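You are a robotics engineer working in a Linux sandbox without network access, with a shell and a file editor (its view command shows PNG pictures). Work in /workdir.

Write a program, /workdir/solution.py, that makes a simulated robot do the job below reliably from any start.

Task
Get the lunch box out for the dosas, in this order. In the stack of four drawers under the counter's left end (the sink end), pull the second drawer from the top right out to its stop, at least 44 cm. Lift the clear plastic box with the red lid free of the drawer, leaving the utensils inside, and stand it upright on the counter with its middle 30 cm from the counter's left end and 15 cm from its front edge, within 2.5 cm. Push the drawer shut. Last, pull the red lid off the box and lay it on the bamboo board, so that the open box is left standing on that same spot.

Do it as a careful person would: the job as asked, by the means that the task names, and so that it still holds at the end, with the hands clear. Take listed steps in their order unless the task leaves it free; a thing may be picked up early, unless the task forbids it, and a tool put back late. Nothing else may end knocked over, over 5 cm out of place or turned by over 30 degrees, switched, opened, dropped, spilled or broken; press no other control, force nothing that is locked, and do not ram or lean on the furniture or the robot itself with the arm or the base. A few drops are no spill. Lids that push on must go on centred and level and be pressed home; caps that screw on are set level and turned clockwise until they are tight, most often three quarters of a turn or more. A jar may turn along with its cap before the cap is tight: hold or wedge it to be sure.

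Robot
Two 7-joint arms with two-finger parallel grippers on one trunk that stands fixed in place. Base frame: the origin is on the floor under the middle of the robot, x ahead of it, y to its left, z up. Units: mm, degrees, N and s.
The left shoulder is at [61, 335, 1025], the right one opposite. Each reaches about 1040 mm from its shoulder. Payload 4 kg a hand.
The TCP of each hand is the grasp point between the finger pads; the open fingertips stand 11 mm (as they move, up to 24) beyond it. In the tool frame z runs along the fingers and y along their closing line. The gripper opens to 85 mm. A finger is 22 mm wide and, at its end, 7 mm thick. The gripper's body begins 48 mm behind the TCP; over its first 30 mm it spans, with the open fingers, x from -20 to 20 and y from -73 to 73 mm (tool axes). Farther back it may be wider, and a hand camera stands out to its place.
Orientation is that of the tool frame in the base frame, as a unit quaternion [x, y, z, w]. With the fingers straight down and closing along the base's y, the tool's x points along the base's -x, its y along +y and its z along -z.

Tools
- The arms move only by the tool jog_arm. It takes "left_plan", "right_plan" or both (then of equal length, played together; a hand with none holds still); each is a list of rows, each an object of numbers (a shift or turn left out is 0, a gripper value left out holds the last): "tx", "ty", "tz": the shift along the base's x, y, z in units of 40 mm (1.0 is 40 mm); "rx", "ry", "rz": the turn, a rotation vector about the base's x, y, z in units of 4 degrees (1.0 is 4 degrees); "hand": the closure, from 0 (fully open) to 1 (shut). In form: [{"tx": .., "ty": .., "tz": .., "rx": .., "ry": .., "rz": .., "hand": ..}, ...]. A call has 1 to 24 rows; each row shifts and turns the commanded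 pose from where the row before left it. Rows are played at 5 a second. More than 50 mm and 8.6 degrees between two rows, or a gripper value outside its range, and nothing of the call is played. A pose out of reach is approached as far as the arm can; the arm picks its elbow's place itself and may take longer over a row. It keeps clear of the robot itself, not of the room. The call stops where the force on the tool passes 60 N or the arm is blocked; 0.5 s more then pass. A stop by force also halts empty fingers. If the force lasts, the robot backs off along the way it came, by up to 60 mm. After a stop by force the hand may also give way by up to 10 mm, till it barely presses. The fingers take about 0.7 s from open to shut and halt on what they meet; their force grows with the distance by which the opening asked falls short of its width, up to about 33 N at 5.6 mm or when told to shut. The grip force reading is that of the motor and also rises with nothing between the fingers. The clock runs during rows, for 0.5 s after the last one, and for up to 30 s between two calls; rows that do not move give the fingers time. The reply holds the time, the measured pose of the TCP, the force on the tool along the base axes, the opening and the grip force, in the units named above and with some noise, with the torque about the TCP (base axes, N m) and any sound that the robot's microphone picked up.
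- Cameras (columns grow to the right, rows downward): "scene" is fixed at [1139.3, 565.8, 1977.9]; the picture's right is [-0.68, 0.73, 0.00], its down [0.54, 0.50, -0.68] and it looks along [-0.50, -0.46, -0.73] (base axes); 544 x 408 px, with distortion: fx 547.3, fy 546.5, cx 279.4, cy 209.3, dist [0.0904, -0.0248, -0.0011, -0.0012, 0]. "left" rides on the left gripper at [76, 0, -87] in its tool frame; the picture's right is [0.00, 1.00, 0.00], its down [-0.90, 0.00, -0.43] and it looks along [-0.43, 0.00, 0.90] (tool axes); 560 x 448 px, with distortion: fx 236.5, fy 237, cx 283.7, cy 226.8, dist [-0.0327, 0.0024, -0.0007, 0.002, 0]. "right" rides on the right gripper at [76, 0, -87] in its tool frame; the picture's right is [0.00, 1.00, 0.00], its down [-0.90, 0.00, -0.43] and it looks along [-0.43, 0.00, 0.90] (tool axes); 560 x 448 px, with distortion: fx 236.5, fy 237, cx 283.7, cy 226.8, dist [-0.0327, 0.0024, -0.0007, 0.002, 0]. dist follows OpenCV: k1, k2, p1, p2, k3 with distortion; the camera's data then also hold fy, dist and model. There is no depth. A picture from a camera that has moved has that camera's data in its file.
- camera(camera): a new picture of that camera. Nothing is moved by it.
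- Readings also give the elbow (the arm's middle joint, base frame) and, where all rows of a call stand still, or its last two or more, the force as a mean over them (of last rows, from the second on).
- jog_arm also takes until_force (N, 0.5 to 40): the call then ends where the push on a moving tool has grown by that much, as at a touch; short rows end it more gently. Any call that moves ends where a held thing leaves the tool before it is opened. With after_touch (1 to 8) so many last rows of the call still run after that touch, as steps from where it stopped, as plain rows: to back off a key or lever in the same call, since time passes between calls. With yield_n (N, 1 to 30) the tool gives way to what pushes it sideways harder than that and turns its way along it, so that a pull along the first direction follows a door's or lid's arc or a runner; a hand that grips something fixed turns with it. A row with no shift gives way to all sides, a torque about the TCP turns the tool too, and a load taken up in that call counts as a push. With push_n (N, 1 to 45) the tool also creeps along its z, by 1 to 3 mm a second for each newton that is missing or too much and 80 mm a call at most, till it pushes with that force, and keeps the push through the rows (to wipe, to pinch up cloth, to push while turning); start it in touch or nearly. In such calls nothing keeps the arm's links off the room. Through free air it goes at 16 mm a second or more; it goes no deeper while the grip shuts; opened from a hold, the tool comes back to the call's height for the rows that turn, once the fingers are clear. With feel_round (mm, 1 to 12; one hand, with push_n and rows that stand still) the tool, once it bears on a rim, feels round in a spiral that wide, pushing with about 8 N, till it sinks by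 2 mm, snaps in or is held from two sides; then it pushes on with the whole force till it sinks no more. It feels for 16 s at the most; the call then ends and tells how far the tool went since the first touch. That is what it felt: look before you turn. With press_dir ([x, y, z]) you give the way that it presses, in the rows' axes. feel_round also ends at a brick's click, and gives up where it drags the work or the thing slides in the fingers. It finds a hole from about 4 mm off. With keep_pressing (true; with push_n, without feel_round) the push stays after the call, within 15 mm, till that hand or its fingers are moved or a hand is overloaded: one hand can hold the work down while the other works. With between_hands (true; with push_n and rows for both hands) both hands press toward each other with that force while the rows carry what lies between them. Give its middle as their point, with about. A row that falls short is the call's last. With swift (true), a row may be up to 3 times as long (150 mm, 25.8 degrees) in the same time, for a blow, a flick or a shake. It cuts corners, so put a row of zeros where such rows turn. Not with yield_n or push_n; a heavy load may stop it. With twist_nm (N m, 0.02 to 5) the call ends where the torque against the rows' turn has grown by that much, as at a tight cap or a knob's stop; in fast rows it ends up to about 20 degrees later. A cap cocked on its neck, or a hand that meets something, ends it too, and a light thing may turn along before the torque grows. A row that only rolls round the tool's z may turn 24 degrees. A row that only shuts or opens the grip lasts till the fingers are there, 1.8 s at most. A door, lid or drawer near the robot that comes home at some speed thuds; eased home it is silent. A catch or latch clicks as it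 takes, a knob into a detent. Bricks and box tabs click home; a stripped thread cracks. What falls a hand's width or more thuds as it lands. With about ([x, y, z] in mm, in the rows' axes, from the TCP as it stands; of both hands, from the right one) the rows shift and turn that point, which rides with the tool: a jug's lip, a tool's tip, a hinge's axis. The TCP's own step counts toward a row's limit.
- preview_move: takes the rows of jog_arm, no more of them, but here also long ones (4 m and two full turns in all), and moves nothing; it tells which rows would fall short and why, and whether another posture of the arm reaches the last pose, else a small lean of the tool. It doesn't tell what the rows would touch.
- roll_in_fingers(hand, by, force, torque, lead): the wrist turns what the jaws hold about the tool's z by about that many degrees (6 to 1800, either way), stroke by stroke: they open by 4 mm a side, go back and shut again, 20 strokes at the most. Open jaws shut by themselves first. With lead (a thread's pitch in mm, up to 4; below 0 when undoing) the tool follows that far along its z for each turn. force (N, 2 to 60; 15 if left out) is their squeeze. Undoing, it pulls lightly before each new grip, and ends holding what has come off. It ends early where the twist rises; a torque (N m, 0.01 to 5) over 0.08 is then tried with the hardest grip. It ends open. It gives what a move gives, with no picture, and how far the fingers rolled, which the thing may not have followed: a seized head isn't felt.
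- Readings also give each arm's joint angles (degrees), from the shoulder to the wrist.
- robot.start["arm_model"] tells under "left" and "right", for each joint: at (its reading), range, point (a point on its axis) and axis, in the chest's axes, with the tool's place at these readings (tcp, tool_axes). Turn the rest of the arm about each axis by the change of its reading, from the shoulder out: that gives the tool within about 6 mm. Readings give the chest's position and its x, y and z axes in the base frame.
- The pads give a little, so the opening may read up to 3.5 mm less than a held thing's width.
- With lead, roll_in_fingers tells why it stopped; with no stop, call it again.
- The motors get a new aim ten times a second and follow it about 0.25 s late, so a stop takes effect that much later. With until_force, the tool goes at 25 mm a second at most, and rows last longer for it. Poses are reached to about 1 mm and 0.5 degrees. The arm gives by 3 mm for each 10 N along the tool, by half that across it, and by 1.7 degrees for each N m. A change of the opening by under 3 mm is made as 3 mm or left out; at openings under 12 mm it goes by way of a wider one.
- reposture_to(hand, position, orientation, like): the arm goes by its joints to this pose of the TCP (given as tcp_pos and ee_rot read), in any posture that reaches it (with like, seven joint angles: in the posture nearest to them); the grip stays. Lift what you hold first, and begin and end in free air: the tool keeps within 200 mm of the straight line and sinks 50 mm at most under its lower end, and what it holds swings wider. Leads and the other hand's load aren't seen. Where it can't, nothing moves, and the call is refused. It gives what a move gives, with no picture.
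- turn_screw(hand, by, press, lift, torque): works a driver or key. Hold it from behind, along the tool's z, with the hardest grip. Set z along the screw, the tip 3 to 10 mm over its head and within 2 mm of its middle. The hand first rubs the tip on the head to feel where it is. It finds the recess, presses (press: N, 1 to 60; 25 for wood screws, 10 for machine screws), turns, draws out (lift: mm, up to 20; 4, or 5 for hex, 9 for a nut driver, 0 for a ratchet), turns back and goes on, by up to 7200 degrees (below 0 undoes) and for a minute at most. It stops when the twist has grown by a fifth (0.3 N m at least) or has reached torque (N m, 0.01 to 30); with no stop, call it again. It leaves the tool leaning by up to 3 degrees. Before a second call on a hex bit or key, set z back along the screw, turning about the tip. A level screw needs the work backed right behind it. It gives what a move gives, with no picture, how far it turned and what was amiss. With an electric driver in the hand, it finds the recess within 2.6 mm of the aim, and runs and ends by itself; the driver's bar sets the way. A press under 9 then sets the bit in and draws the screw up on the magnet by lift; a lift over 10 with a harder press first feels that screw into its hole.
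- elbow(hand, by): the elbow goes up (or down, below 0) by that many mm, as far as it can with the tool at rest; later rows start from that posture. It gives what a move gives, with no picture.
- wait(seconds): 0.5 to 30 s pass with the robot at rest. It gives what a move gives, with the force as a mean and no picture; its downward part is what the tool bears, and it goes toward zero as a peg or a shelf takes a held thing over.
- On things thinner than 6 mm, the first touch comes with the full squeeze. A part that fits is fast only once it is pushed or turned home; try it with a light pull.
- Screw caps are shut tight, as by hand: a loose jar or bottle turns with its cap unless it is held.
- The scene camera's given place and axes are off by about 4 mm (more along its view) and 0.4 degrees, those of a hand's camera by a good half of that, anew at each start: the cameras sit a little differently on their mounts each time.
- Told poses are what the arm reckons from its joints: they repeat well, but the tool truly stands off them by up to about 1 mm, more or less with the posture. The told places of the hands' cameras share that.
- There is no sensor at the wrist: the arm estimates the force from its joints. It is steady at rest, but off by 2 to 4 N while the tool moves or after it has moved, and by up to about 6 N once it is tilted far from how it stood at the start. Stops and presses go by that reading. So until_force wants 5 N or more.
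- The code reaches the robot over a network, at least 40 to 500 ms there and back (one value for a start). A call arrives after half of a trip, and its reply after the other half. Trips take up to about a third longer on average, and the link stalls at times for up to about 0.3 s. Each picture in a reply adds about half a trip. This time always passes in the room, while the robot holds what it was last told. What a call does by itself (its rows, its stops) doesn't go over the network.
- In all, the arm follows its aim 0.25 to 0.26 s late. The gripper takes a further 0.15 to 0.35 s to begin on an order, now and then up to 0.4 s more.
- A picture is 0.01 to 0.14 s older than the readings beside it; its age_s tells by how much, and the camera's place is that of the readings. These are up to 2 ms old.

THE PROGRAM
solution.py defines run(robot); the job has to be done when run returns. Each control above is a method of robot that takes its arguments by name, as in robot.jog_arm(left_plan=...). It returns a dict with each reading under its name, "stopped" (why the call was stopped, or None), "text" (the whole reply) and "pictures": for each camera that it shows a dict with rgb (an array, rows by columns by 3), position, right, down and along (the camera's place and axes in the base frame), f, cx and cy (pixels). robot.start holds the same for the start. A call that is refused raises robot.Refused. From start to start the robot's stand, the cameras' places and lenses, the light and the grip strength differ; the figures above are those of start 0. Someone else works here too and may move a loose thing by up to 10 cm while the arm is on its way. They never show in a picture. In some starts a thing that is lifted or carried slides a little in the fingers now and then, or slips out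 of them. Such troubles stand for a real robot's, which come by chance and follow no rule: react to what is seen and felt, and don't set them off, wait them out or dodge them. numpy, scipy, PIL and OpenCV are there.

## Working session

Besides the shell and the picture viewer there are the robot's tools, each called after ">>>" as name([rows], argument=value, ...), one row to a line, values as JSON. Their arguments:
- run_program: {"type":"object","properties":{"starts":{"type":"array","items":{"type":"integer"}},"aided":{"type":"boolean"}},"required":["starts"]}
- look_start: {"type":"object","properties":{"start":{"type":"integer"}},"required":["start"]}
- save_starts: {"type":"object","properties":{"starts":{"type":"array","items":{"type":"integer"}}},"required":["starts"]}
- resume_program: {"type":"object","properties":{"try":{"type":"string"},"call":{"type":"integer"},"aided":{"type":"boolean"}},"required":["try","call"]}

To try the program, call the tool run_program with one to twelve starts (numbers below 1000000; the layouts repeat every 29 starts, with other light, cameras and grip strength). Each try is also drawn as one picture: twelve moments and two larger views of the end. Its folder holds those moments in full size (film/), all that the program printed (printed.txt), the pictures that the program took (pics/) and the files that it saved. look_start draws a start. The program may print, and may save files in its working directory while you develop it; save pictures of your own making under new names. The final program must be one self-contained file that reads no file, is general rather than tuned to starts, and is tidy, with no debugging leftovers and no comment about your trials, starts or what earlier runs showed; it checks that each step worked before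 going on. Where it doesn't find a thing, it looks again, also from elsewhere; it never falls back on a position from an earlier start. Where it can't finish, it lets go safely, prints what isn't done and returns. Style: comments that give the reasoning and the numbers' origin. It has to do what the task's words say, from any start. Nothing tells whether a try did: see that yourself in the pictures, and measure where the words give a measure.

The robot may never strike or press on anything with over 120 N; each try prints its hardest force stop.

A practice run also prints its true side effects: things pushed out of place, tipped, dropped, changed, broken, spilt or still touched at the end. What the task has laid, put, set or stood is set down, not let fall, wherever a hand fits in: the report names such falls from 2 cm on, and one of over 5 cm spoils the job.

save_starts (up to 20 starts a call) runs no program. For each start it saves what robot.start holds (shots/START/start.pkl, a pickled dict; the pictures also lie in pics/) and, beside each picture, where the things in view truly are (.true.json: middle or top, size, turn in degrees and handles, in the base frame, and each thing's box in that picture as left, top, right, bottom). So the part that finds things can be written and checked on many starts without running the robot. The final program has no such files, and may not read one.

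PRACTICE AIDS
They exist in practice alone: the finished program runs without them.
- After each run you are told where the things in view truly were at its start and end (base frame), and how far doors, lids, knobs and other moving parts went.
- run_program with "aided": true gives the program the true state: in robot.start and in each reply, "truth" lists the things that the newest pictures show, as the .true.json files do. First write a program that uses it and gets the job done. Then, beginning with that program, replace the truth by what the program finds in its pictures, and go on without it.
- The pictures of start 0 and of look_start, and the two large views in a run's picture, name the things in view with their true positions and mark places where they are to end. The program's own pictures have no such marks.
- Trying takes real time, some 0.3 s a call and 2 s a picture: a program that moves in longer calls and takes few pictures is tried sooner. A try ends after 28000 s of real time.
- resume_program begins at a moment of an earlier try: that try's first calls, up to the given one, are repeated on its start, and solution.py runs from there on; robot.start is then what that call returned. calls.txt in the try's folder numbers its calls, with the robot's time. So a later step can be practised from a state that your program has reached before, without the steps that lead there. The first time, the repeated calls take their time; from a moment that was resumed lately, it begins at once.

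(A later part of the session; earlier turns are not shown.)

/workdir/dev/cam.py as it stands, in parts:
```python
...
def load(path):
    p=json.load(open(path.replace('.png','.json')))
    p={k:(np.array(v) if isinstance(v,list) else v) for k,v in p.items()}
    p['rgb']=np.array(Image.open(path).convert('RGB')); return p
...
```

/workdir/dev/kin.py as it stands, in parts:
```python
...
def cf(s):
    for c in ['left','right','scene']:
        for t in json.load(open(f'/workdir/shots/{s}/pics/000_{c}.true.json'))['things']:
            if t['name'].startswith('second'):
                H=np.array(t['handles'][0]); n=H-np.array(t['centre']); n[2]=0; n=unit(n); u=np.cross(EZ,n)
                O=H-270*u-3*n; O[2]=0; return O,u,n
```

View /tmp/a.png

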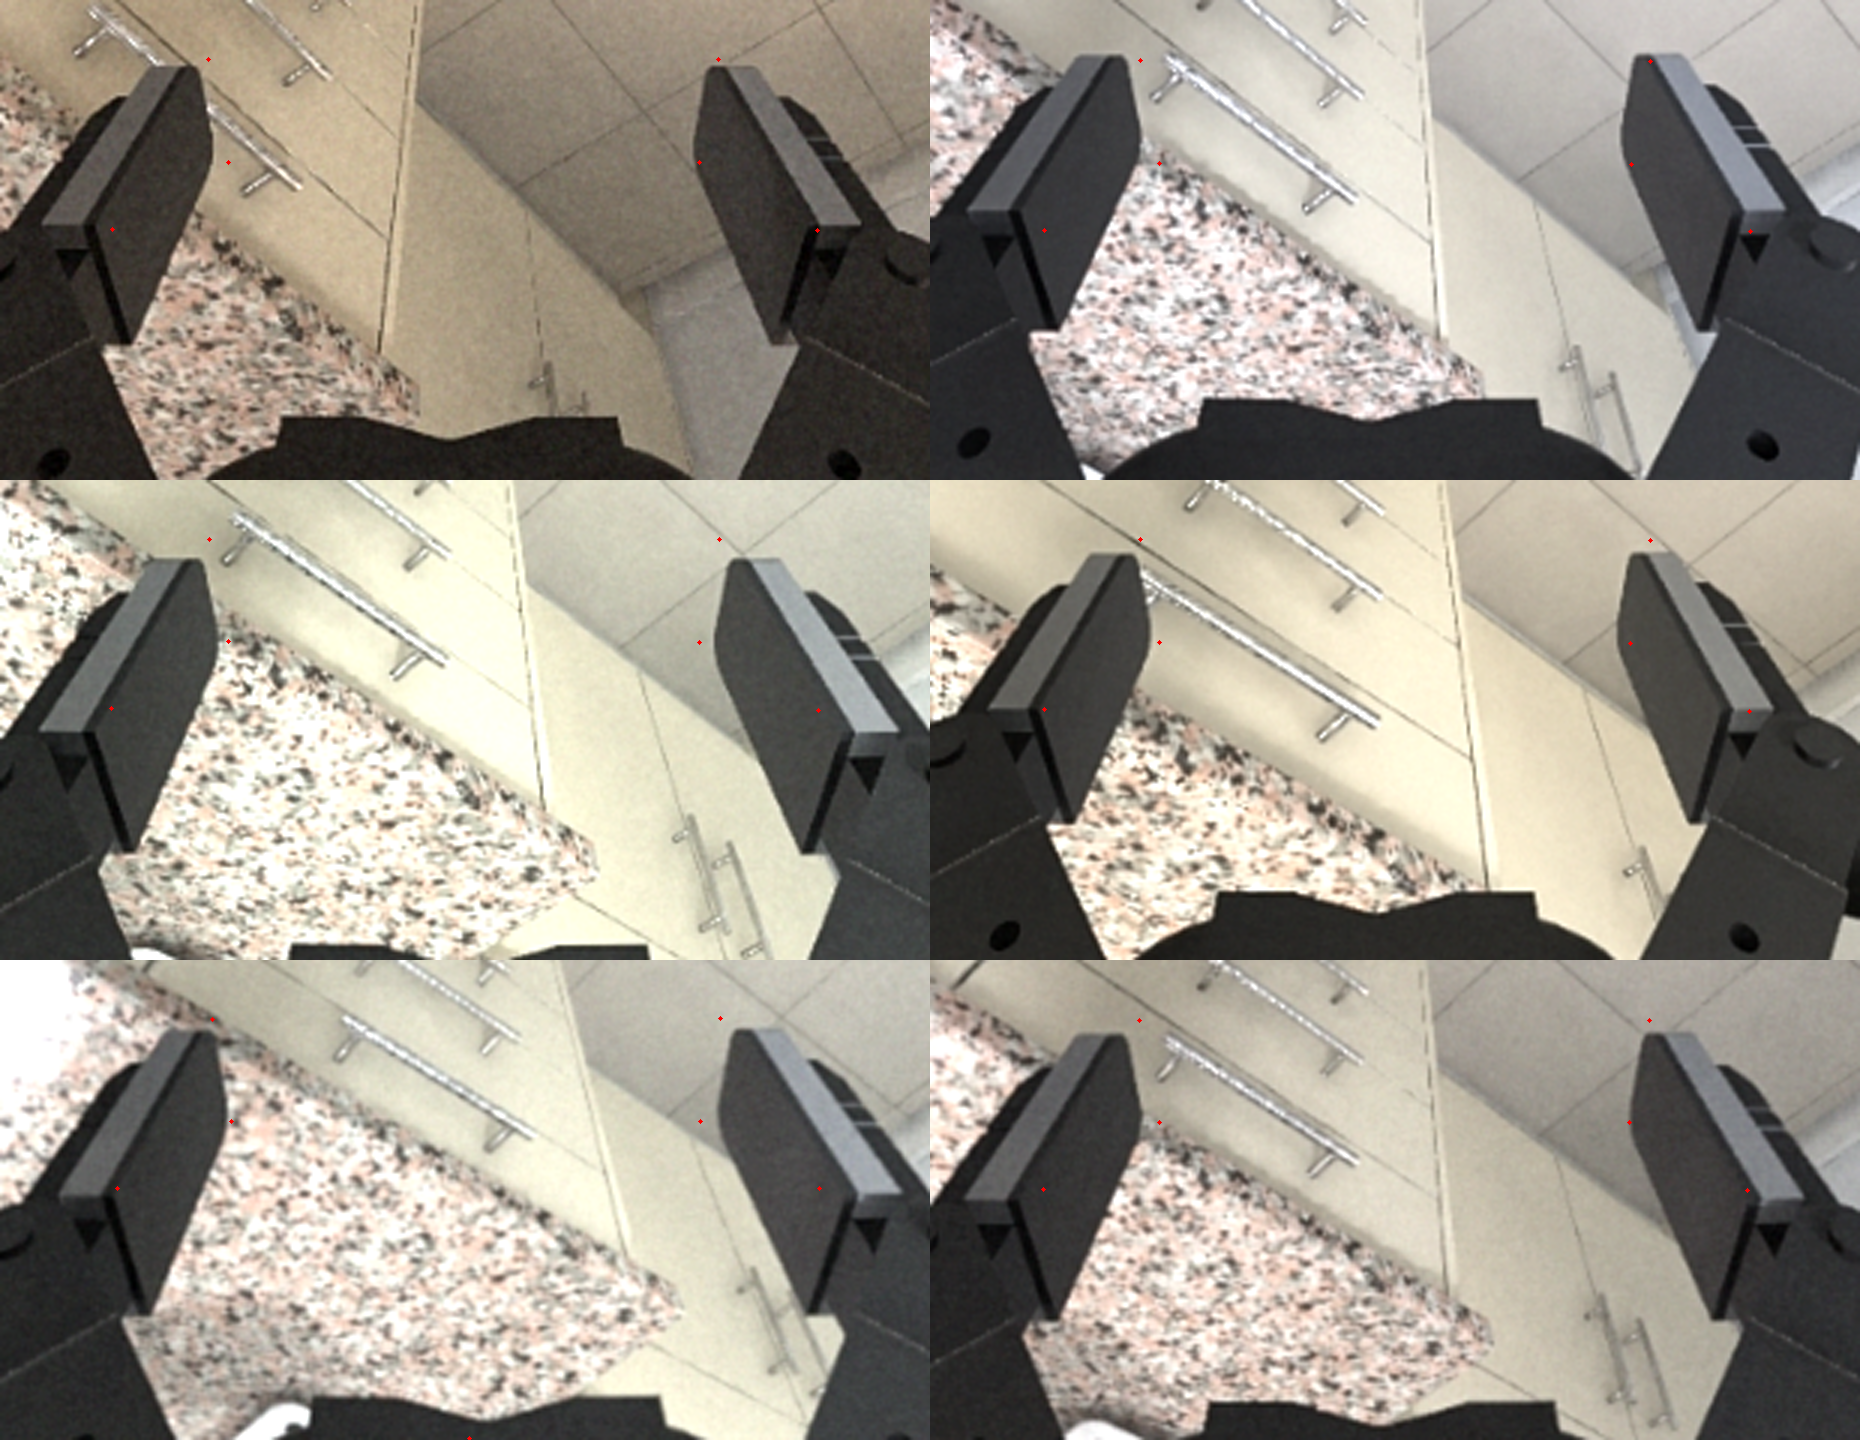

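```bash
cd /workdir; cat dev/lib0.py; cat dev/cam.py; cat dev/kin.py; cat dev/show.sh; cat dev/mont.py; ls runs dev
```

```text
import numpy as np, cv2, pickle, json
from scipy.spatial.transform import Rotation as Rot
EZ=np.array([0,0,1.])
def unit(v):
    v=np.asarray(v,float); return v/np.linalg.norm(v)
def frame(z,x):
    z=unit(z); x=unit(np.asarray(x,float)-np.dot(x,z)*z); return np.c_[x,np.cross(z,x),z]
class B:
    def __init__(s,robot):
        s.r=robot; s.last=robot.start; s.n=0
    def pose(s,h):
        return np.array(s.last[h+'_tcp_pos'],float), Rot.from_quat(s.last[h+'_ee_rot']).as_matrix()
    def note(s,r,h,tag=''):
        s.last=r
        log(tag,'t',r['time'],h,r[h+'_tcp_pos'],'F',r[h+'_ft_force'],'T',r[h+'_torque'],'w',r[h+'_gripper_width'],r[h+'_grip_force'],'q',r[h+'_joint angles'],'el',r[h+'_elbow'],'STOP',r['stopped'], [k for k in r.get('pictures',{})])
        extra=[l for l in r['text'].split('\n') if not l.startswith(('left_','right_','chest','time'))]
        extra=[e for e in extra if 'joints allow' not in e]
        if extra: log('    ',extra)
        return r
    def rows(s,h,p,R=None,step=45,turn=8,hand=None):
        p0,R0=s.pose(h)
        d=np.asarray(p,float)-p0
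        w=np.zeros(3) if R is None else np.degrees(Rot.from_matrix(R@R0.T).as_rotvec())
        n=max(1,int(np.ceil(max(np.linalg.norm(d)/step,np.linalg.norm(w)/turn))))
        row=dict(zip(('tx','ty','tz','rx','ry','rz'),map(float,np.r_[d/n/40,w/n/4])))
        if hand is not None: row['hand']=hand
        return [dict(row) for _ in range(n)]
    def jog(s,h,rows,tag='',**k):
        return s.note(s.r.jog_arm(**{h+'_plan':rows},**k),h,tag)
    def move(s,h,p,R=None,step=45,turn=8,hand=None,tag='',**k):
        rows=s.rows(h,p,R,step,turn,hand)
        for i in range(0,len(rows),24):
            r=s.jog(h,rows[i:i+24],tag,**k)
            if r['stopped']: break
        return r
    def grip(s,h,c,tag='grip'):
        return s.jog(h,[{'hand':c}],tag)
    def preview(s,h,p,R=None):
        r=s.r.preview_move(**{h+'_plan':s.rows(h,p,R)[:24]}); log('preview',r['text']); return r
    def shot(s,c,name=None):
        r=s.r.camera(camera=c); 
        if name:
            pickle.dump(r,open(name+'.pkl','wb'))
        return r
def truth(r):
    return {t['name']:t for t in r.get('truth',[])}
def log(*a):
    with open('log.txt','a') as f: print(*a,file=f)
def cframe(t):
    T=truth(t)['second left drawer unit drawer']
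    H=np.array(T['handles'][0]); n=H-np.array(T['centre']); n[2]=0; n=unit(n); u=np.cross(EZ,n)
    O=H-270*u-(3+T['now'])*n; O[2]=0
    return O,u,n
def az(a): return np.array([np.cos(np.radians(a)),np.sin(np.radians(a)),0])
def lean(d,al):
    al=np.radians(al); return frame(d*np.sin(al)-EZ*np.cos(al),d+EZ*1e-3 if al<0.1 else EZ)
def repost(b,h,p,R,like=None,tag='repost'):
    k={} if like is None else {'like':[float(x) for x in like]}
    return b.note(b.r.reposture_to(hand=h,position=[float(x) for x in p],orientation=[float(x) for x in Rot.from_matrix(R).as_quat()],**k),h,tag)
def tr(b,cams=('right','scene')):
    for c in cams: r=b.shot(c)
    T={}
    T.update(truth(r))
    for k in('lid','food box'):
        t=T.get(k)
        if t: log('   ',k,t['centre'],t['yaw'],t['tilt'])
    return T
import numpy as np, cv2, json
from PIL import Image
def load(path):
    p=json.load(open(path.replace('.png','.json')))
    p={k:(np.array(v) if isinstance(v,list) else v) for k,v in p.items()}
    p['rgb']=np.array(Image.open(path).convert('RGB')); return p
def project(p,X):
    X=np.asarray(X,float); d=X-p['position']
    z=d@p['along']; x=d@p['right']/z; y=d@p['down']/z
    k1,k2,p1,p2,k3=p['dist']; r2=x*x+y*y; k=1+r2*(k1+r2*(k2+r2*k3))
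    return np.stack([p['cx']+p['f']*(x*k+2*p1*x*y+p2*(r2+2*x*x)),p['cy']+p['fy']*(y*k+p1*(r2+2*y*y)+2*p2*x*y)],-1)
def rays(p,uv):
    K=np.array([[p['f'],0,p['cx']],[0,p['fy'],p['cy']],[0,0,1.]])
    xy=cv2.undistortPoints(np.asarray(uv,float).reshape(-1,1,2),K,np.array(p['dist'],float)).reshape(-1,2)
    return xy[:,:1]*p['right']+xy[:,1:]*p['down']+p['along']
def onplane(p,uv,pt,nrm):
    r=rays(p,uv); t=((np.asarray(pt)-p['position'])@nrm)/(r@nrm); return p['position']+r*t[:,None]
import numpy as np,pickle,json
from scipy.spatial.transform import Rotation as Rot
from scipy.optimize import least_squares
EZ=np.array([0,0,1.])
def unit(v):
    v=np.asarray(v,float); return v/np.linalg.norm(v)
def frame(z,x):
    z=unit(z); x=unit(np.asarray(x,float)-np.dot(x,z)*z); return np.c_[x,np.cross(z,x),z]
M=pickle.load(open('/workdir/shots/0/start.pkl','rb'))['arm_model']
def fk(h,q):
    m=M[h]; R=np.eye(3); t=np.array([0,0,1024.8]); pts=[]
    for a,p,q0,qi in zip(m['axis'],m['point'],m['at'],q):
        p=np.array(p); pts.append(R@p+t)
        r=Rot.from_rotvec(unit(a)*np.radians(qi-q0)).as_matrix()
        t=t+R@(p-r@p); R=R@r
    return R@np.array(m['tcp'])+t, R@np.array(m['tool_axes']).T, np.array(pts)
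def ik(h,p,R,like,w=0.02):
    rg=np.array(M[h]['range']); like=np.clip(like,rg[:,0]+1.1,rg[:,1]-1.1)
    def f(q):
        a,b,_=fk(h,q); return np.r_[a-p,300*Rot.from_matrix(b@R.T).as_rotvec(),w*(q-like)]
    s=least_squares(f,like,bounds=(rg[:,0]+1,rg[:,1]-1)); return s.x,np.linalg.norm(s.fun[:6])
def cf(s):
    for c in ['left','right','scene']:
        for t in json.load(open(f'/workdir/shots/{s}/pics/000_{c}.true.json'))['things']:
            if t['name'].startswith('second'):
                H=np.array(t['handles'][0]); n=H-np.array(t['centre']); n[2]=0; n=unit(n); u=np.cross(EZ,n)
                O=H-270*u-3*n; O[2]=0; return O,u,n
d=${2:-$(ls -d /workdir/runs/*|tail -1)}; grep -v "^     \[\"stopped" $d/log.txt | sed 's/ T \[[^]]*\]//; s/ el \[[^]]*\]//; s/STOP None \[\]//' | cut -c1-200; python3 /workdir/dev/mont.py /tmp/a.png 4 0.9 $(ls $d/pics/*.png | tail -${1:-8})
import sys,glob
from PIL import Image, ImageDraw
# mont.py out cols scale files...
out,cols,sc=sys.argv[1],int(sys.argv[2]),float(sys.argv[3]); fs=sys.argv[4:]
W,H=int(560*sc),int(448*sc)
M=Image.new('RGB',(W*cols,H*((len(fs)+cols-1)//cols)))
for i,f in enumerate(fs):
    im=Image.open(f).convert('RGB'); k=min(W/im.width,H/im.height)
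    im=im.resize((int(im.width*k),int(im.height*k)),Image.LANCZOS)
    ImageDraw.Draw(im).text((3,3),f.replace('runs/','').replace('pics/',''),fill=(255,255,0))
    M.paste(im,(W*(i%cols),H*(i//cols)))
M.save(out)
dev:
cam.py
kin.py
lib0.py
mont.py
show.sh

runs:
002_start1
004_start2
005_start0
005_start1
005_start17
005_start19
005_start20
005_start22
005_start26
005_start27
005_start3
005_start4
005_start5
005_start9
006_start19
007_start19
008_start19
009_start19
010_start19
011_start19
012_start19
012_start27
012_start4
```

View /workdir/start0/pics/000_scene.png

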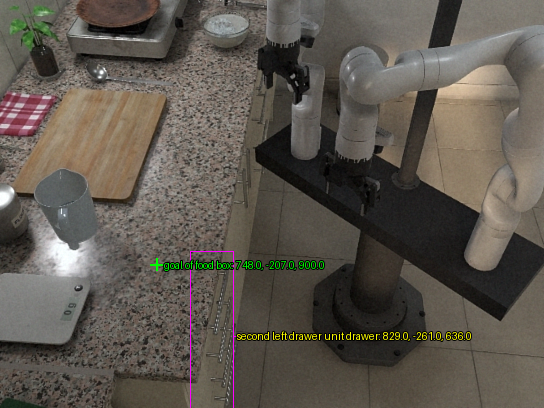

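```bash
cd /workdir; cat solution.py | tail -30; for d in runs/0{09,10,11,12}*; do echo $d; ls $d $d/pics | head -40 | tr '\n' ' '; echo; done; cat shots/0/pics/000_scene.true.json | python3 -c "
import json,sys
for t in json.load(sys.stdin)['things']: print(t)"
```

```text
def az(a): return np.array([np.cos(np.radians(a)),np.sin(np.radians(a)),0])
def lean(d,al):
    al=np.radians(al); return frame(d*np.sin(al)-EZ*np.cos(al),d+EZ*1e-3 if al<0.1 else EZ)
def repost(b,h,p,R,like=None,tag='repost'):
    k={} if like is None else {'like':[float(x) for x in like]}
    return b.note(b.r.reposture_to(hand=h,position=[float(x) for x in p],orientation=[float(x) for x in Rot.from_matrix(R).as_quat()],**k),h,tag)
def tr(b,cams=('right','scene')):
    for c in cams: r=b.shot(c)
    T={}
    T.update(truth(r))
    for k in('lid','food box'):
        t=T.get(k)
        if t: log('   ',k,t['centre'],t['yaw'],t['tilt'])
    return T
def run(robot):
    b=B(robot)
    O,u,n=cframe(robot.start)
    H=O+270*u+3*n+653*EZ
    repost(b,'left',[480,400,1000],lean(az(-30),45),like=[10,45,-20,100,0,20,-20])
    for th,ps,sg in [(35,20,-1),(45,0,-1),(45,25,-1),(40,30,1),(40,30,-1)]:
        z0=-n*np.cos(np.radians(th))-EZ*np.sin(np.radians(th))
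        z=z0*np.cos(np.radians(ps))+u*np.sin(np.radians(ps))
        R=frame(z,sg*u)
        try:
            repost(b,'left',H+n*200+EZ*30,R,like=[-40,80,-50,120,20,-20,-30 if sg<0 else 150],tag=str((th,ps,sg)))
        except robot.Refused as e:
            log('refused',e); continue
        rows=b.rows('left',H-z0*8)
        rows+=[dict(zip(('tx','ty','tz'),map(float,n*41/40)))]*12
        log('   ',robot.preview_move(left_plan=rows)['text'][:300])
runs/009_start19
runs/009_start19: calls.txt film film.png log.txt pics printed.txt solution.py  runs/009_start19/pics: 084_right.json 084_right.png 090_scene.json 090_scene.png 091_left.json 091_left.png 093_scene.json 093_scene.png 094_left.json 094_left.png 096_scene.json 096_scene.png 097_left.json 097_left.png 104_scene.json 104_scene.png 105_right.json 105_right.png 107_left.json 107_left.png 109_left.json 109_left.png 111_left.json 111_left.png 114_left.json 114_left.png 116_left.json 116_left.png 118_left.json 118_left.png 
runs/010_start19
runs/010_start19: calls.txt film film.png log.txt pics printed.txt solution.py  runs/010_start19/pics: 085_right.json 085_right.png 093_scene.json 093_scene.png 094_left.json 094_left.png 096_scene.json 096_scene.png 097_left.json 097_left.png 104_scene.json 104_scene.png 105_right.json 105_right.png 107_left.json 107_left.png 109_left.json 109_left.png 111_left.json 111_left.png 114_left.json 114_left.png 116_left.json 116_left.png 118_left.json 118_left.png 121_left.json 121_left.png 123_left.json 123_left.png 
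runs/011_start19
runs/011_start19: calls.txt film film.png log.txt pics printed.txt solution.py  runs/011_start19/pics: 085_right.json 085_right.png 095_left.json 095_left.png 097_left.json 097_left.png 099_left.json 099_left.png 101_left.json 101_left.png 105_scene.json 105_scene.png 106_left.json 106_left.png 113_scene.json 113_scene.png 114_right.json 114_right.png 116_left.json 116_left.png 118_left.json 118_left.png 120_left.json 120_left.png 123_left.json 123_left.png 125_left.json 125_left.png 127_left.json 127_left.png 
runs/012_start19
runs/012_start19: calls.txt film film.png log.txt pics printed.txt solution.py  runs/012_start19/pics: 000_left.json 000_left.png 000_right.json 000_right.png 000_scene.json 000_scene.png 
runs/012_start27
runs/012_start27: calls.txt film film.png log.txt pics printed.txt solution.py  runs/012_start27/pics: 000_left.json 000_left.png 000_right.json 000_right.png 000_scene.json 000_scene.png 
runs/012_start4
runs/012_start4: calls.txt film film.png log.txt pics printed.txt solution.py  runs/012_start4/pics: 000_left.json 000_left.png 000_right.json 000_right.png 000_scene.json 000_scene.png 
{'name': 'second left drawer unit drawer', 'centre': [829.0, -261.0, 636.0], 'handles': [[677.0, -68.0, 653.0]], 'moves': 'slides', 'axis': [-0.62, 0.79, 0.0], 'now': 0.0, 'shut_open': [0.0, 475.0], 'box': [190, 251, 233, 419]}
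{'name': 'counter front strip', 'top': [178.0, -631.0, 900.0], 'size': [1920.0, 230.0], 'yaw': -142.0}
```

```bash
cd /workdir; for d in 006 007 008 011; do echo "=== $d"; sed -n '/^def run/,$p' runs/${d}_start19/solution.py; done; echo ==== ; sed -n '/^def run/,$p' runs/005_start0/solution.py
```

```text
=== 006
def run(robot):
    b=B(robot)
    O,u,n=cframe(robot.start)
    P=lambda a,c,z: O+a*u+c*n+z*EZ
    b.last=robot.wait(seconds=0.5)
    b.grip('left',0.4)
    p,R=b.pose('left')
    b.move('left',p-R[:,2]*40)
    b.move('right',[330,-250,1190])
    b.move('left',P(200,520,800),frame(-EZ-0.3*n,u),hand=0)
    b.move('left',P(210,330,800),frame(-EZ,u))
    b.shot('left')
    b.move('left',P(210,315,730),frame(-EZ,u))
    b.shot('left')
    b.move('left',P(270,315,720),frame(-EZ,u))
    b.shot('left')
    b.move('left',P(340,315,720),frame(-EZ,u))
    b.shot('left')
    b.move('left',P(340,315,690),frame(-EZ-0.6*u,u))
    b.shot('left')
    b.move('left',P(310,315,720),frame(-EZ,u))
    b.move('left',P(210,315,730),frame(-EZ,n))
    b.shot('left')
    b.move('left',P(210,345,715),frame(-EZ,n))
    b.shot('left')
    # feel the lid's top with shut fingers
    b.move('left',P(210,315,730),frame(-EZ,u),hand=1)
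    b.grip('left',1)
    b.move('left',P(210,315,690),until_force=5,step=3,tag='touch middle')
    b.shot('left')
    b.move('left',P(210,315,730))
    b.move('left',P(210,360,730))
    b.move('left',P(210,360,690),until_force=5,step=3,tag='touch rim')
    b.move('left',P(210,360,760))
=== 007
def run(robot):
    b=B(robot)
    b.last=robot.wait(seconds=0.5)
    a=np.radians(-141.1); u=np.array([np.cos(a),np.sin(a),0]); n=np.cross(u,EZ)
    c=np.array([590,262,0.])
    P=lambda a,d,z: c+a*u+d*n+z*EZ
    def tr():
        r=b.shot('left'); b.shot('scene')
        for k in('lid','food box'):
            t=truth(r).get(k)
            if t: log('   ',k,t['centre'],t['yaw'],t['tilt'])
    # profile of the rim: shut fingertips are 14 across
    R=frame(-EZ,u)
    for d in (26,29,32,35,38,55,58):
        b.move('left',P(0,d,713),R)
        b.move('left',P(0,d,698),until_force=5,step=2,tag='touch %d'%d)
        b.move('left',P(0,d,716))
    b.move('left',P(0,43,730),R,hand=0.6)
    b.grip('left',0.6)
    b.move('left',P(0,43,695),until_force=5,step=2,tag='touch open')
    p,_=b.pose('left')
    b.move('left',p+EZ*2.0)
    b.grip('left',1)
    tr()
    b.move('left',p+EZ*40,step=8,tag='lift')
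    tr()
    b.move('left',p+EZ*2,step=4,tag='down',until_force=5)
    b.grip('left',0.6)
    b.move('left',p+EZ*40)
    tr()
=== 008
def run(robot):
    b=B(robot)
    b.last=robot.wait(seconds=0.5)
    u=az(-141.1); n=np.cross(u,EZ)
    c=np.array([590,262,0.]); G=np.array([811,-158,0.])
    p,R=b.pose('left')
    b.move('left',p+EZ*150)
    b.move('left',[450,600,1050])
    AL=30
    R=lean(-u,AL)
    def pinch_tcp(c,d,side,ztip,al,R):
        # lowest pad corner at ztip, on the middle of the long side
        tip=c+side*43+EZ*ztip
        return tip-R[:,2]*23.5+R[:,0]*11
    t=pinch_tcp(c,-u,-n,680,AL,R)
    repost(b,'right',[450,-50,1050],R,like=[30,40,-20,80,10,40,-20])
    b.move('right',t+EZ*100,R,hand=0.6)
    b.move('right',t+EZ*10,R)
    tr(b,('scene','right'))
    b.move('right',t-EZ*8,R,until_force=5,step=2,tag='touch')
    p,_=b.pose('right'); log(p-t)
    b.move('right',p+EZ*1.7)
    b.grip('right',1)
    b.move('right',p+EZ*40,step=8,tag='lift')
    tr(b,('scene','right'))
    b.move('right',p+EZ*310,step=25,tag='lift')
    tr(b,('scene','right'))
    d=az(-15); R=lean(d,AL); side=np.cross(d,EZ)
    t=pinch_tcp(G,d,side,680-617+900,AL,R)
    b.move('right',t+EZ*25,R,step=25,turn=5,tag='carry')
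    tr(b,('scene','right'))
    b.move('right',t-EZ*8,R,until_force=5,step=3,tag='touch')
    b.grip('right',0.6)
    p,_=b.pose('right')
    b.move('right',p+EZ*40-d*40)
    tr(b,('scene','right'))
=== 011
def run(robot):
    b=B(robot)
    b.last=robot.wait(seconds=0.5)
    G=np.array([811,-158,0.]); d=az(-15); side=np.cross(d,EZ)
    AL=22; R=lean(d,AL)
    t=G+side*43-d*25+EZ*963-R[:,2]*23.5+R[:,0]*11
    b.move('right',t+EZ*100-d*100+side*100,R)
    RL=lean(d,68); h=G-d*55+EZ*921
    repost(b,'left',h-RL[:,2]*120+EZ*40,RL,like=[60,58,28,80,-48,-21,12])
    b.move('left',h-d*70+EZ*8,RL,hand=0)
    b.move('left',h-d*50,RL,step=10,until_force=6,tag='in')
    b.move('left',h,RL,step=5,until_force=6,tag='in')
    for s in (33,36,39,42,45):
        b.move('left',h+d*(s-30),RL,step=5,until_force=6,tag='s=%d'%s)
        T=tr(b,('left',))
        c=np.array(T['lid']['centre']); c[2]=0
        if np.linalg.norm(c-G)>1.5: break
    G=c
    b.move('left',G-d*(85-s+4+np.linalg.norm(c-[811,-158,0]))+EZ*921,RL)
    b.grip('left',1)
    tr(b,('scene','left'))
    t=G+side*43-d*25+EZ*963-R[:,2]*23.5+R[:,0]*11
    b.move('right',t+EZ*60,R)
    b.move('right',t+EZ*10,R)
    b.move('right',t-EZ*8,R,until_force=5,step=2,tag='touch')
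    p,_=b.pose('right'); log(p-t)
    b.move('right',p+EZ*1.5)
    b.grip('right',1)
    tr(b,('scene','right'))
    for i in range(8):
        r=b.note(robot.jog_arm(right_plan=[{'tz':1/40}]*3+[{}]*2,left_plan=[{'tz':-0.7/40}]*3+[{}]*2),'right','pull')
        T=truth(b.shot('left'))
        log('    L',r['left_tcp_pos'],r['left_ft_force'],r['left_torque'],r['right_torque'],[(T[k]['centre'],T[k]['tilt']) for k in ('lid','food box') if k in T])
    tr(b,('scene','right'))
====
def run(robot):
    b=B(robot)
    T=truth(robot.start)['second left drawer unit drawer']
    H=np.array(T['handles'][0]); n=H-np.array(T['centre']); n[2]=0; n=unit(n); u=np.cross(EZ,n)
    O=H-270*u-3*n; O[2]=0
    P=lambda a,c,z: O+a*u+c*n+z*EZ
    th=np.radians(30); z=-n*np.cos(th)-EZ*np.sin(th)
    R=frame(z,u)
    b.move('left',H-z*250,R,tag='front')
    b.shot('left')
    b.move('left',H-z*100,R,hand=0.5,tag='near')
    b.shot('left')
    b.move('left',H-z*5,R,step=20,tag='at')
    b.grip('left',1)
    p,_=b.pose('left')
    b.move('left',p+n*440,step=20,tag='pull',yield_n=8)
    b.move('left',p+n*490,step=10,tag='pull',until_force=15)
    b.move('right',P(400,250,1020),frame(-EZ,u),tag='look')
    r=b.shot('right')
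    for t in r['truth']:
        c=np.array(t.get('centre',t.get('top')))-O
        print('TRUTH',t['name'],np.round([c@u,c@n,c[2]]),t.get('size'),t.get('now'),t.get('yaw',0)-np.degrees(np.arctan2(u[1],u[0])).round(1))
```

```bash
cd /workdir; python3 -c "
import pickle,numpy as np
s=pickle.load(open('shots/0/start.pkl','rb'))
print(s.keys()); print(s['arm_model'])
import sys; sys.path.insert(0,'dev')
from kin import *
for i in range(29):
    O,u,n=cf(i); st=pickle.load(open(f'shots/{i}/start.pkl','rb')); print(i,O.round(),round(np.degrees(np.arctan2(-n[1],-n[0])),1), np.round(st['left_joint angles']), np.round(st['right_joint angles']))
"
```

```text
dict_keys(['stopped', 'text', 'time', 'left_tcp_pos', 'left_ee_rot', 'left_ft_force', 'left_torque', 'left_gripper_width', 'left_grip_force', 'left_joint angles', 'left_elbow', 'right_tcp_pos', 'right_ee_rot', 'right_ft_force', 'right_torque', 'right_gripper_width', 'right_grip_force', 'right_joint angles', 'right_elbow', 'chest position', 'chest axes', 'pictures', 'arm_model'])
{'left': {'at': [13.1, 19.36, -24.23, 71.06, 7.82, 91.17, 144.04], 'range': [[-175.0, 175.0], [-126.0, 126.0], [-175.0, 175.0], [2.0, 145.0], [-175.0, 175.0], [-117.0, 117.0], [-175.0, 175.0]], 'point': [[60.0, 330.0, -128.4], [61.2, 335.2, 0.0], [130.6, 325.6, 198.5], [194.8, 304.7, 397.8], [359.8, 177.3, 402.9], [445.4, 115.0, 405.1], [445.3, 114.8, 237.6]], 'axis': [[0.0, 0.0, -1.0], [0.2267, 0.974, 0.0], [0.3229, -0.0751, 0.9435], [0.5839, 0.8004, -0.1361], [0.8094, -0.587, 0.0203], [0.5871, 0.8095, 0.0], [0.0, 0.0, -1.0]], 'slides': [False, False, False, False, False, False, False], 'tcp': [445.3, 114.8, 95.6], 'tool_axes': [[-1.0, -0.0002, 0.0], [-0.0002, 1.0, 0.0], [0.0, 0.0, -1.0]]}, 'right': {'at': [25.25, -0.7, -2.83, 80.77, -0.04, 99.96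, 151.93], 'range': [[-175.0, 175.0], [-126.0, 126.0], [-175.0, 175.0], [2.0, 145.0], [-175.0, 175.0], [-117.0, 117.0], [-175.0, 175.0]], 'point': [[60.0, -330.0, -128.4], [62.3, -334.9, 0.0], [62.7, -341.7, 210.4], [57.4, -337.2, 420.7], [235.5, -234.9, 456.7], [327.5, -185.7, 474.9], [327.3, -185.5, 307.5]], 'axis': [[0.0, 0.0, 1.0], [-0.4265, 0.9045, 0.0], [0.011, 0.0052, -0.9999], [-0.4706, 0.8823, -0.0006], [-0.8691, -0.4637, -0.1724], [-0.4707, 0.8823, 0.0001], [0.0005, 0.0002, 1.0]], 'slides': [False, False, False, False, False, False, False], 'tcp': [327.3, -185.6, 165.4], 'tool_axes': [[-1.0, -0.0002, 0.0005], [-0.0002, 1.0, -0.0002], [-0.0005, -0.0002, -1.0]]}}
0 [891.  97.   0.] -51.8 [ 13.  19. -24.  71.   8.  91. 144.] [ 25.  -1.  -3.  81.   0. 100. 152.]
1 [838. 220.   0.] -46.0 [  7.   6. -30.  80.   3.  94. 143.] [ 32.   5.  -1.  73.   0. 102. 147.]
2 [869. 264.   0.] -42.7 [  3.  16. -30.  74.   8.  92. 148.] [-24.  13. -55.  79.  11.  93. 150.]
3 [870. 267.   0.] -41.4 [ -2.  18. -37.  84.  11.  82. 144.] [-17.  18. -55.  83.  15.  86. 143.]
4 [812. 350.   0.] -37.9 [ 32.   3.   0.  77.  -0. 100. 149.] [ 11.  20. -27.  79.   9.  83. 142.]
5 [832. 266.   0.] -41.5 [ 24.   1.  -6.  81.   0.  98. 150.] [  0.  17. -36.  74.  10.  93. 145.]
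6 [886. 212.   0.] -43.5 [ -1.  15. -33.  82.   8.  85. 148.] [-21.  18. -60.  81.  16.  90. 142.]
7 [820. 337.   0.] -39.1 [  9.   5. -26.  82.   2.  94. 145.] [ 35.   9.  -2.  77.   0.  94. 143.]
8 [830. 308.   0.] -38.4 [ -9.  13. -39.  81.   8.  89. 150.] [-10.  14. -43.  78.  10.  91. 149.]
9 [902. 100.   0.] -50.5 [ 28.  25. -12.  50.   5. 105. 142.] [-54.  27. -85.  82.  27.  95. 152.]
10 [908. 252.   0.] -43.8 [  7.  17. -27.  75.   8.  90. 146.] [ -9.  18. -46.  82.  13.  86. 143.]
11 [821. 263.   0.] -41.0 [  6.  16. -27.  77.   7.  88. 147.] [ -4.  13. -34.  78.   7.  91. 151.]
12 [887. 124.   0.] -49.6 [ 36.  13.  -6.  66.   1. 100. 139.] [-38.  21. -79.  85.  21.  91. 140.]
13 [878. 272.   0.] -41.5 [ -0.  17. -35.  81.  10.  86. 146.] [ 29.   1.  -0.  79.   0. 100. 150.]
14 [856. 303.   0.] -42.9 [-12.  12. -41.  80.   8.  91. 152.] [ -7.  13. -37.  74.   8.  96. 151.]
15 [930. 133.   0.] -50.0 [ 36.  11.  -4.  74.   1.  94. 140.] [-51.  28. -85.  81.  28.  95. 150.]
16 [874. 137.   0.] -48.8 [  5.  18. -32.  78.  10.  87. 144.] [133. -26.  82.  78.  26. 104. 135.]
17 [866. 333.   0.] -38.0 [  0.  13. -29.  81.   6.  88. 151.] [  9.  20. -28.  80.   9.  83. 143.]
18 [880. 135.   0.] -49.6 [  2.  17. -34.  79.  10.  87. 145.] [ 44.  -4.  16.  81.   1. 102. 153.]
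19 [950. 147.   0.] -51.1 [ 12.  20. -26.  74.   8.  89. 143.] [ 30.   2.  -0.  77.   0. 100. 149.]
20 [869.  72.   0.] -51.9 [ 19.  12. -24.  76.   5.  93. 137.] [  32.   17.   58.   79.  -14.   92. -155.]
21 [860. 204.   0.] -45.5 [ -4.  14. -36.  80.   8.  89. 149.] [-23.  17. -60.  83.  15.  88. 144.]
22 [943. 184.   0.] -47.5 [ 28.   8.  -8.  74.   1.  98. 144.] [-17.  17. -54.  82.  14.  88. 144.]
23 [851. 191.   0.] -46.2 [ 35.   8.  -0.  75.   0.  98. 144.] [130. -30.  79.  90.  29.  95. 130.]
24 [896. 112.   0.] -51.3 [ 28.  11. -13.  76.   2.  93. 139.] [-38.  20. -77.  88.  19.  87. 142.]
25 [826. 307.   0.] -39.4 [-14.  17. -51.  83.  14.  86. 144.] [ 32.   6.  -2.  80.   0.  94. 146.]
26 [818. 355.   0.] -38.2 [134. -28.  84.  90.  28.  93. 131.] [ 37.  12.  -3.  68.   1. 100. 141.]
27 [838. 219.   0.] -39.2 [ 28.   8. -10.  75.   2.  97. 142.] [-27.  12. -57.  76.  10.  98. 152.]
28 [868. 192.   0.] -45.5 [ 10.  18. -27.  71.   8.  93. 145.] [133. -25.  82.  77.  26. 105. 135.]
```

```bash
cd /workdir; python3 dev/mont.py /tmp/a.png 4 0.85 shots/{1,2,3,4,5,6,7,8}/pics/000_scene.png shots/{1,4,9,20}/pics/000_left.png
```

```text
(no output)
```

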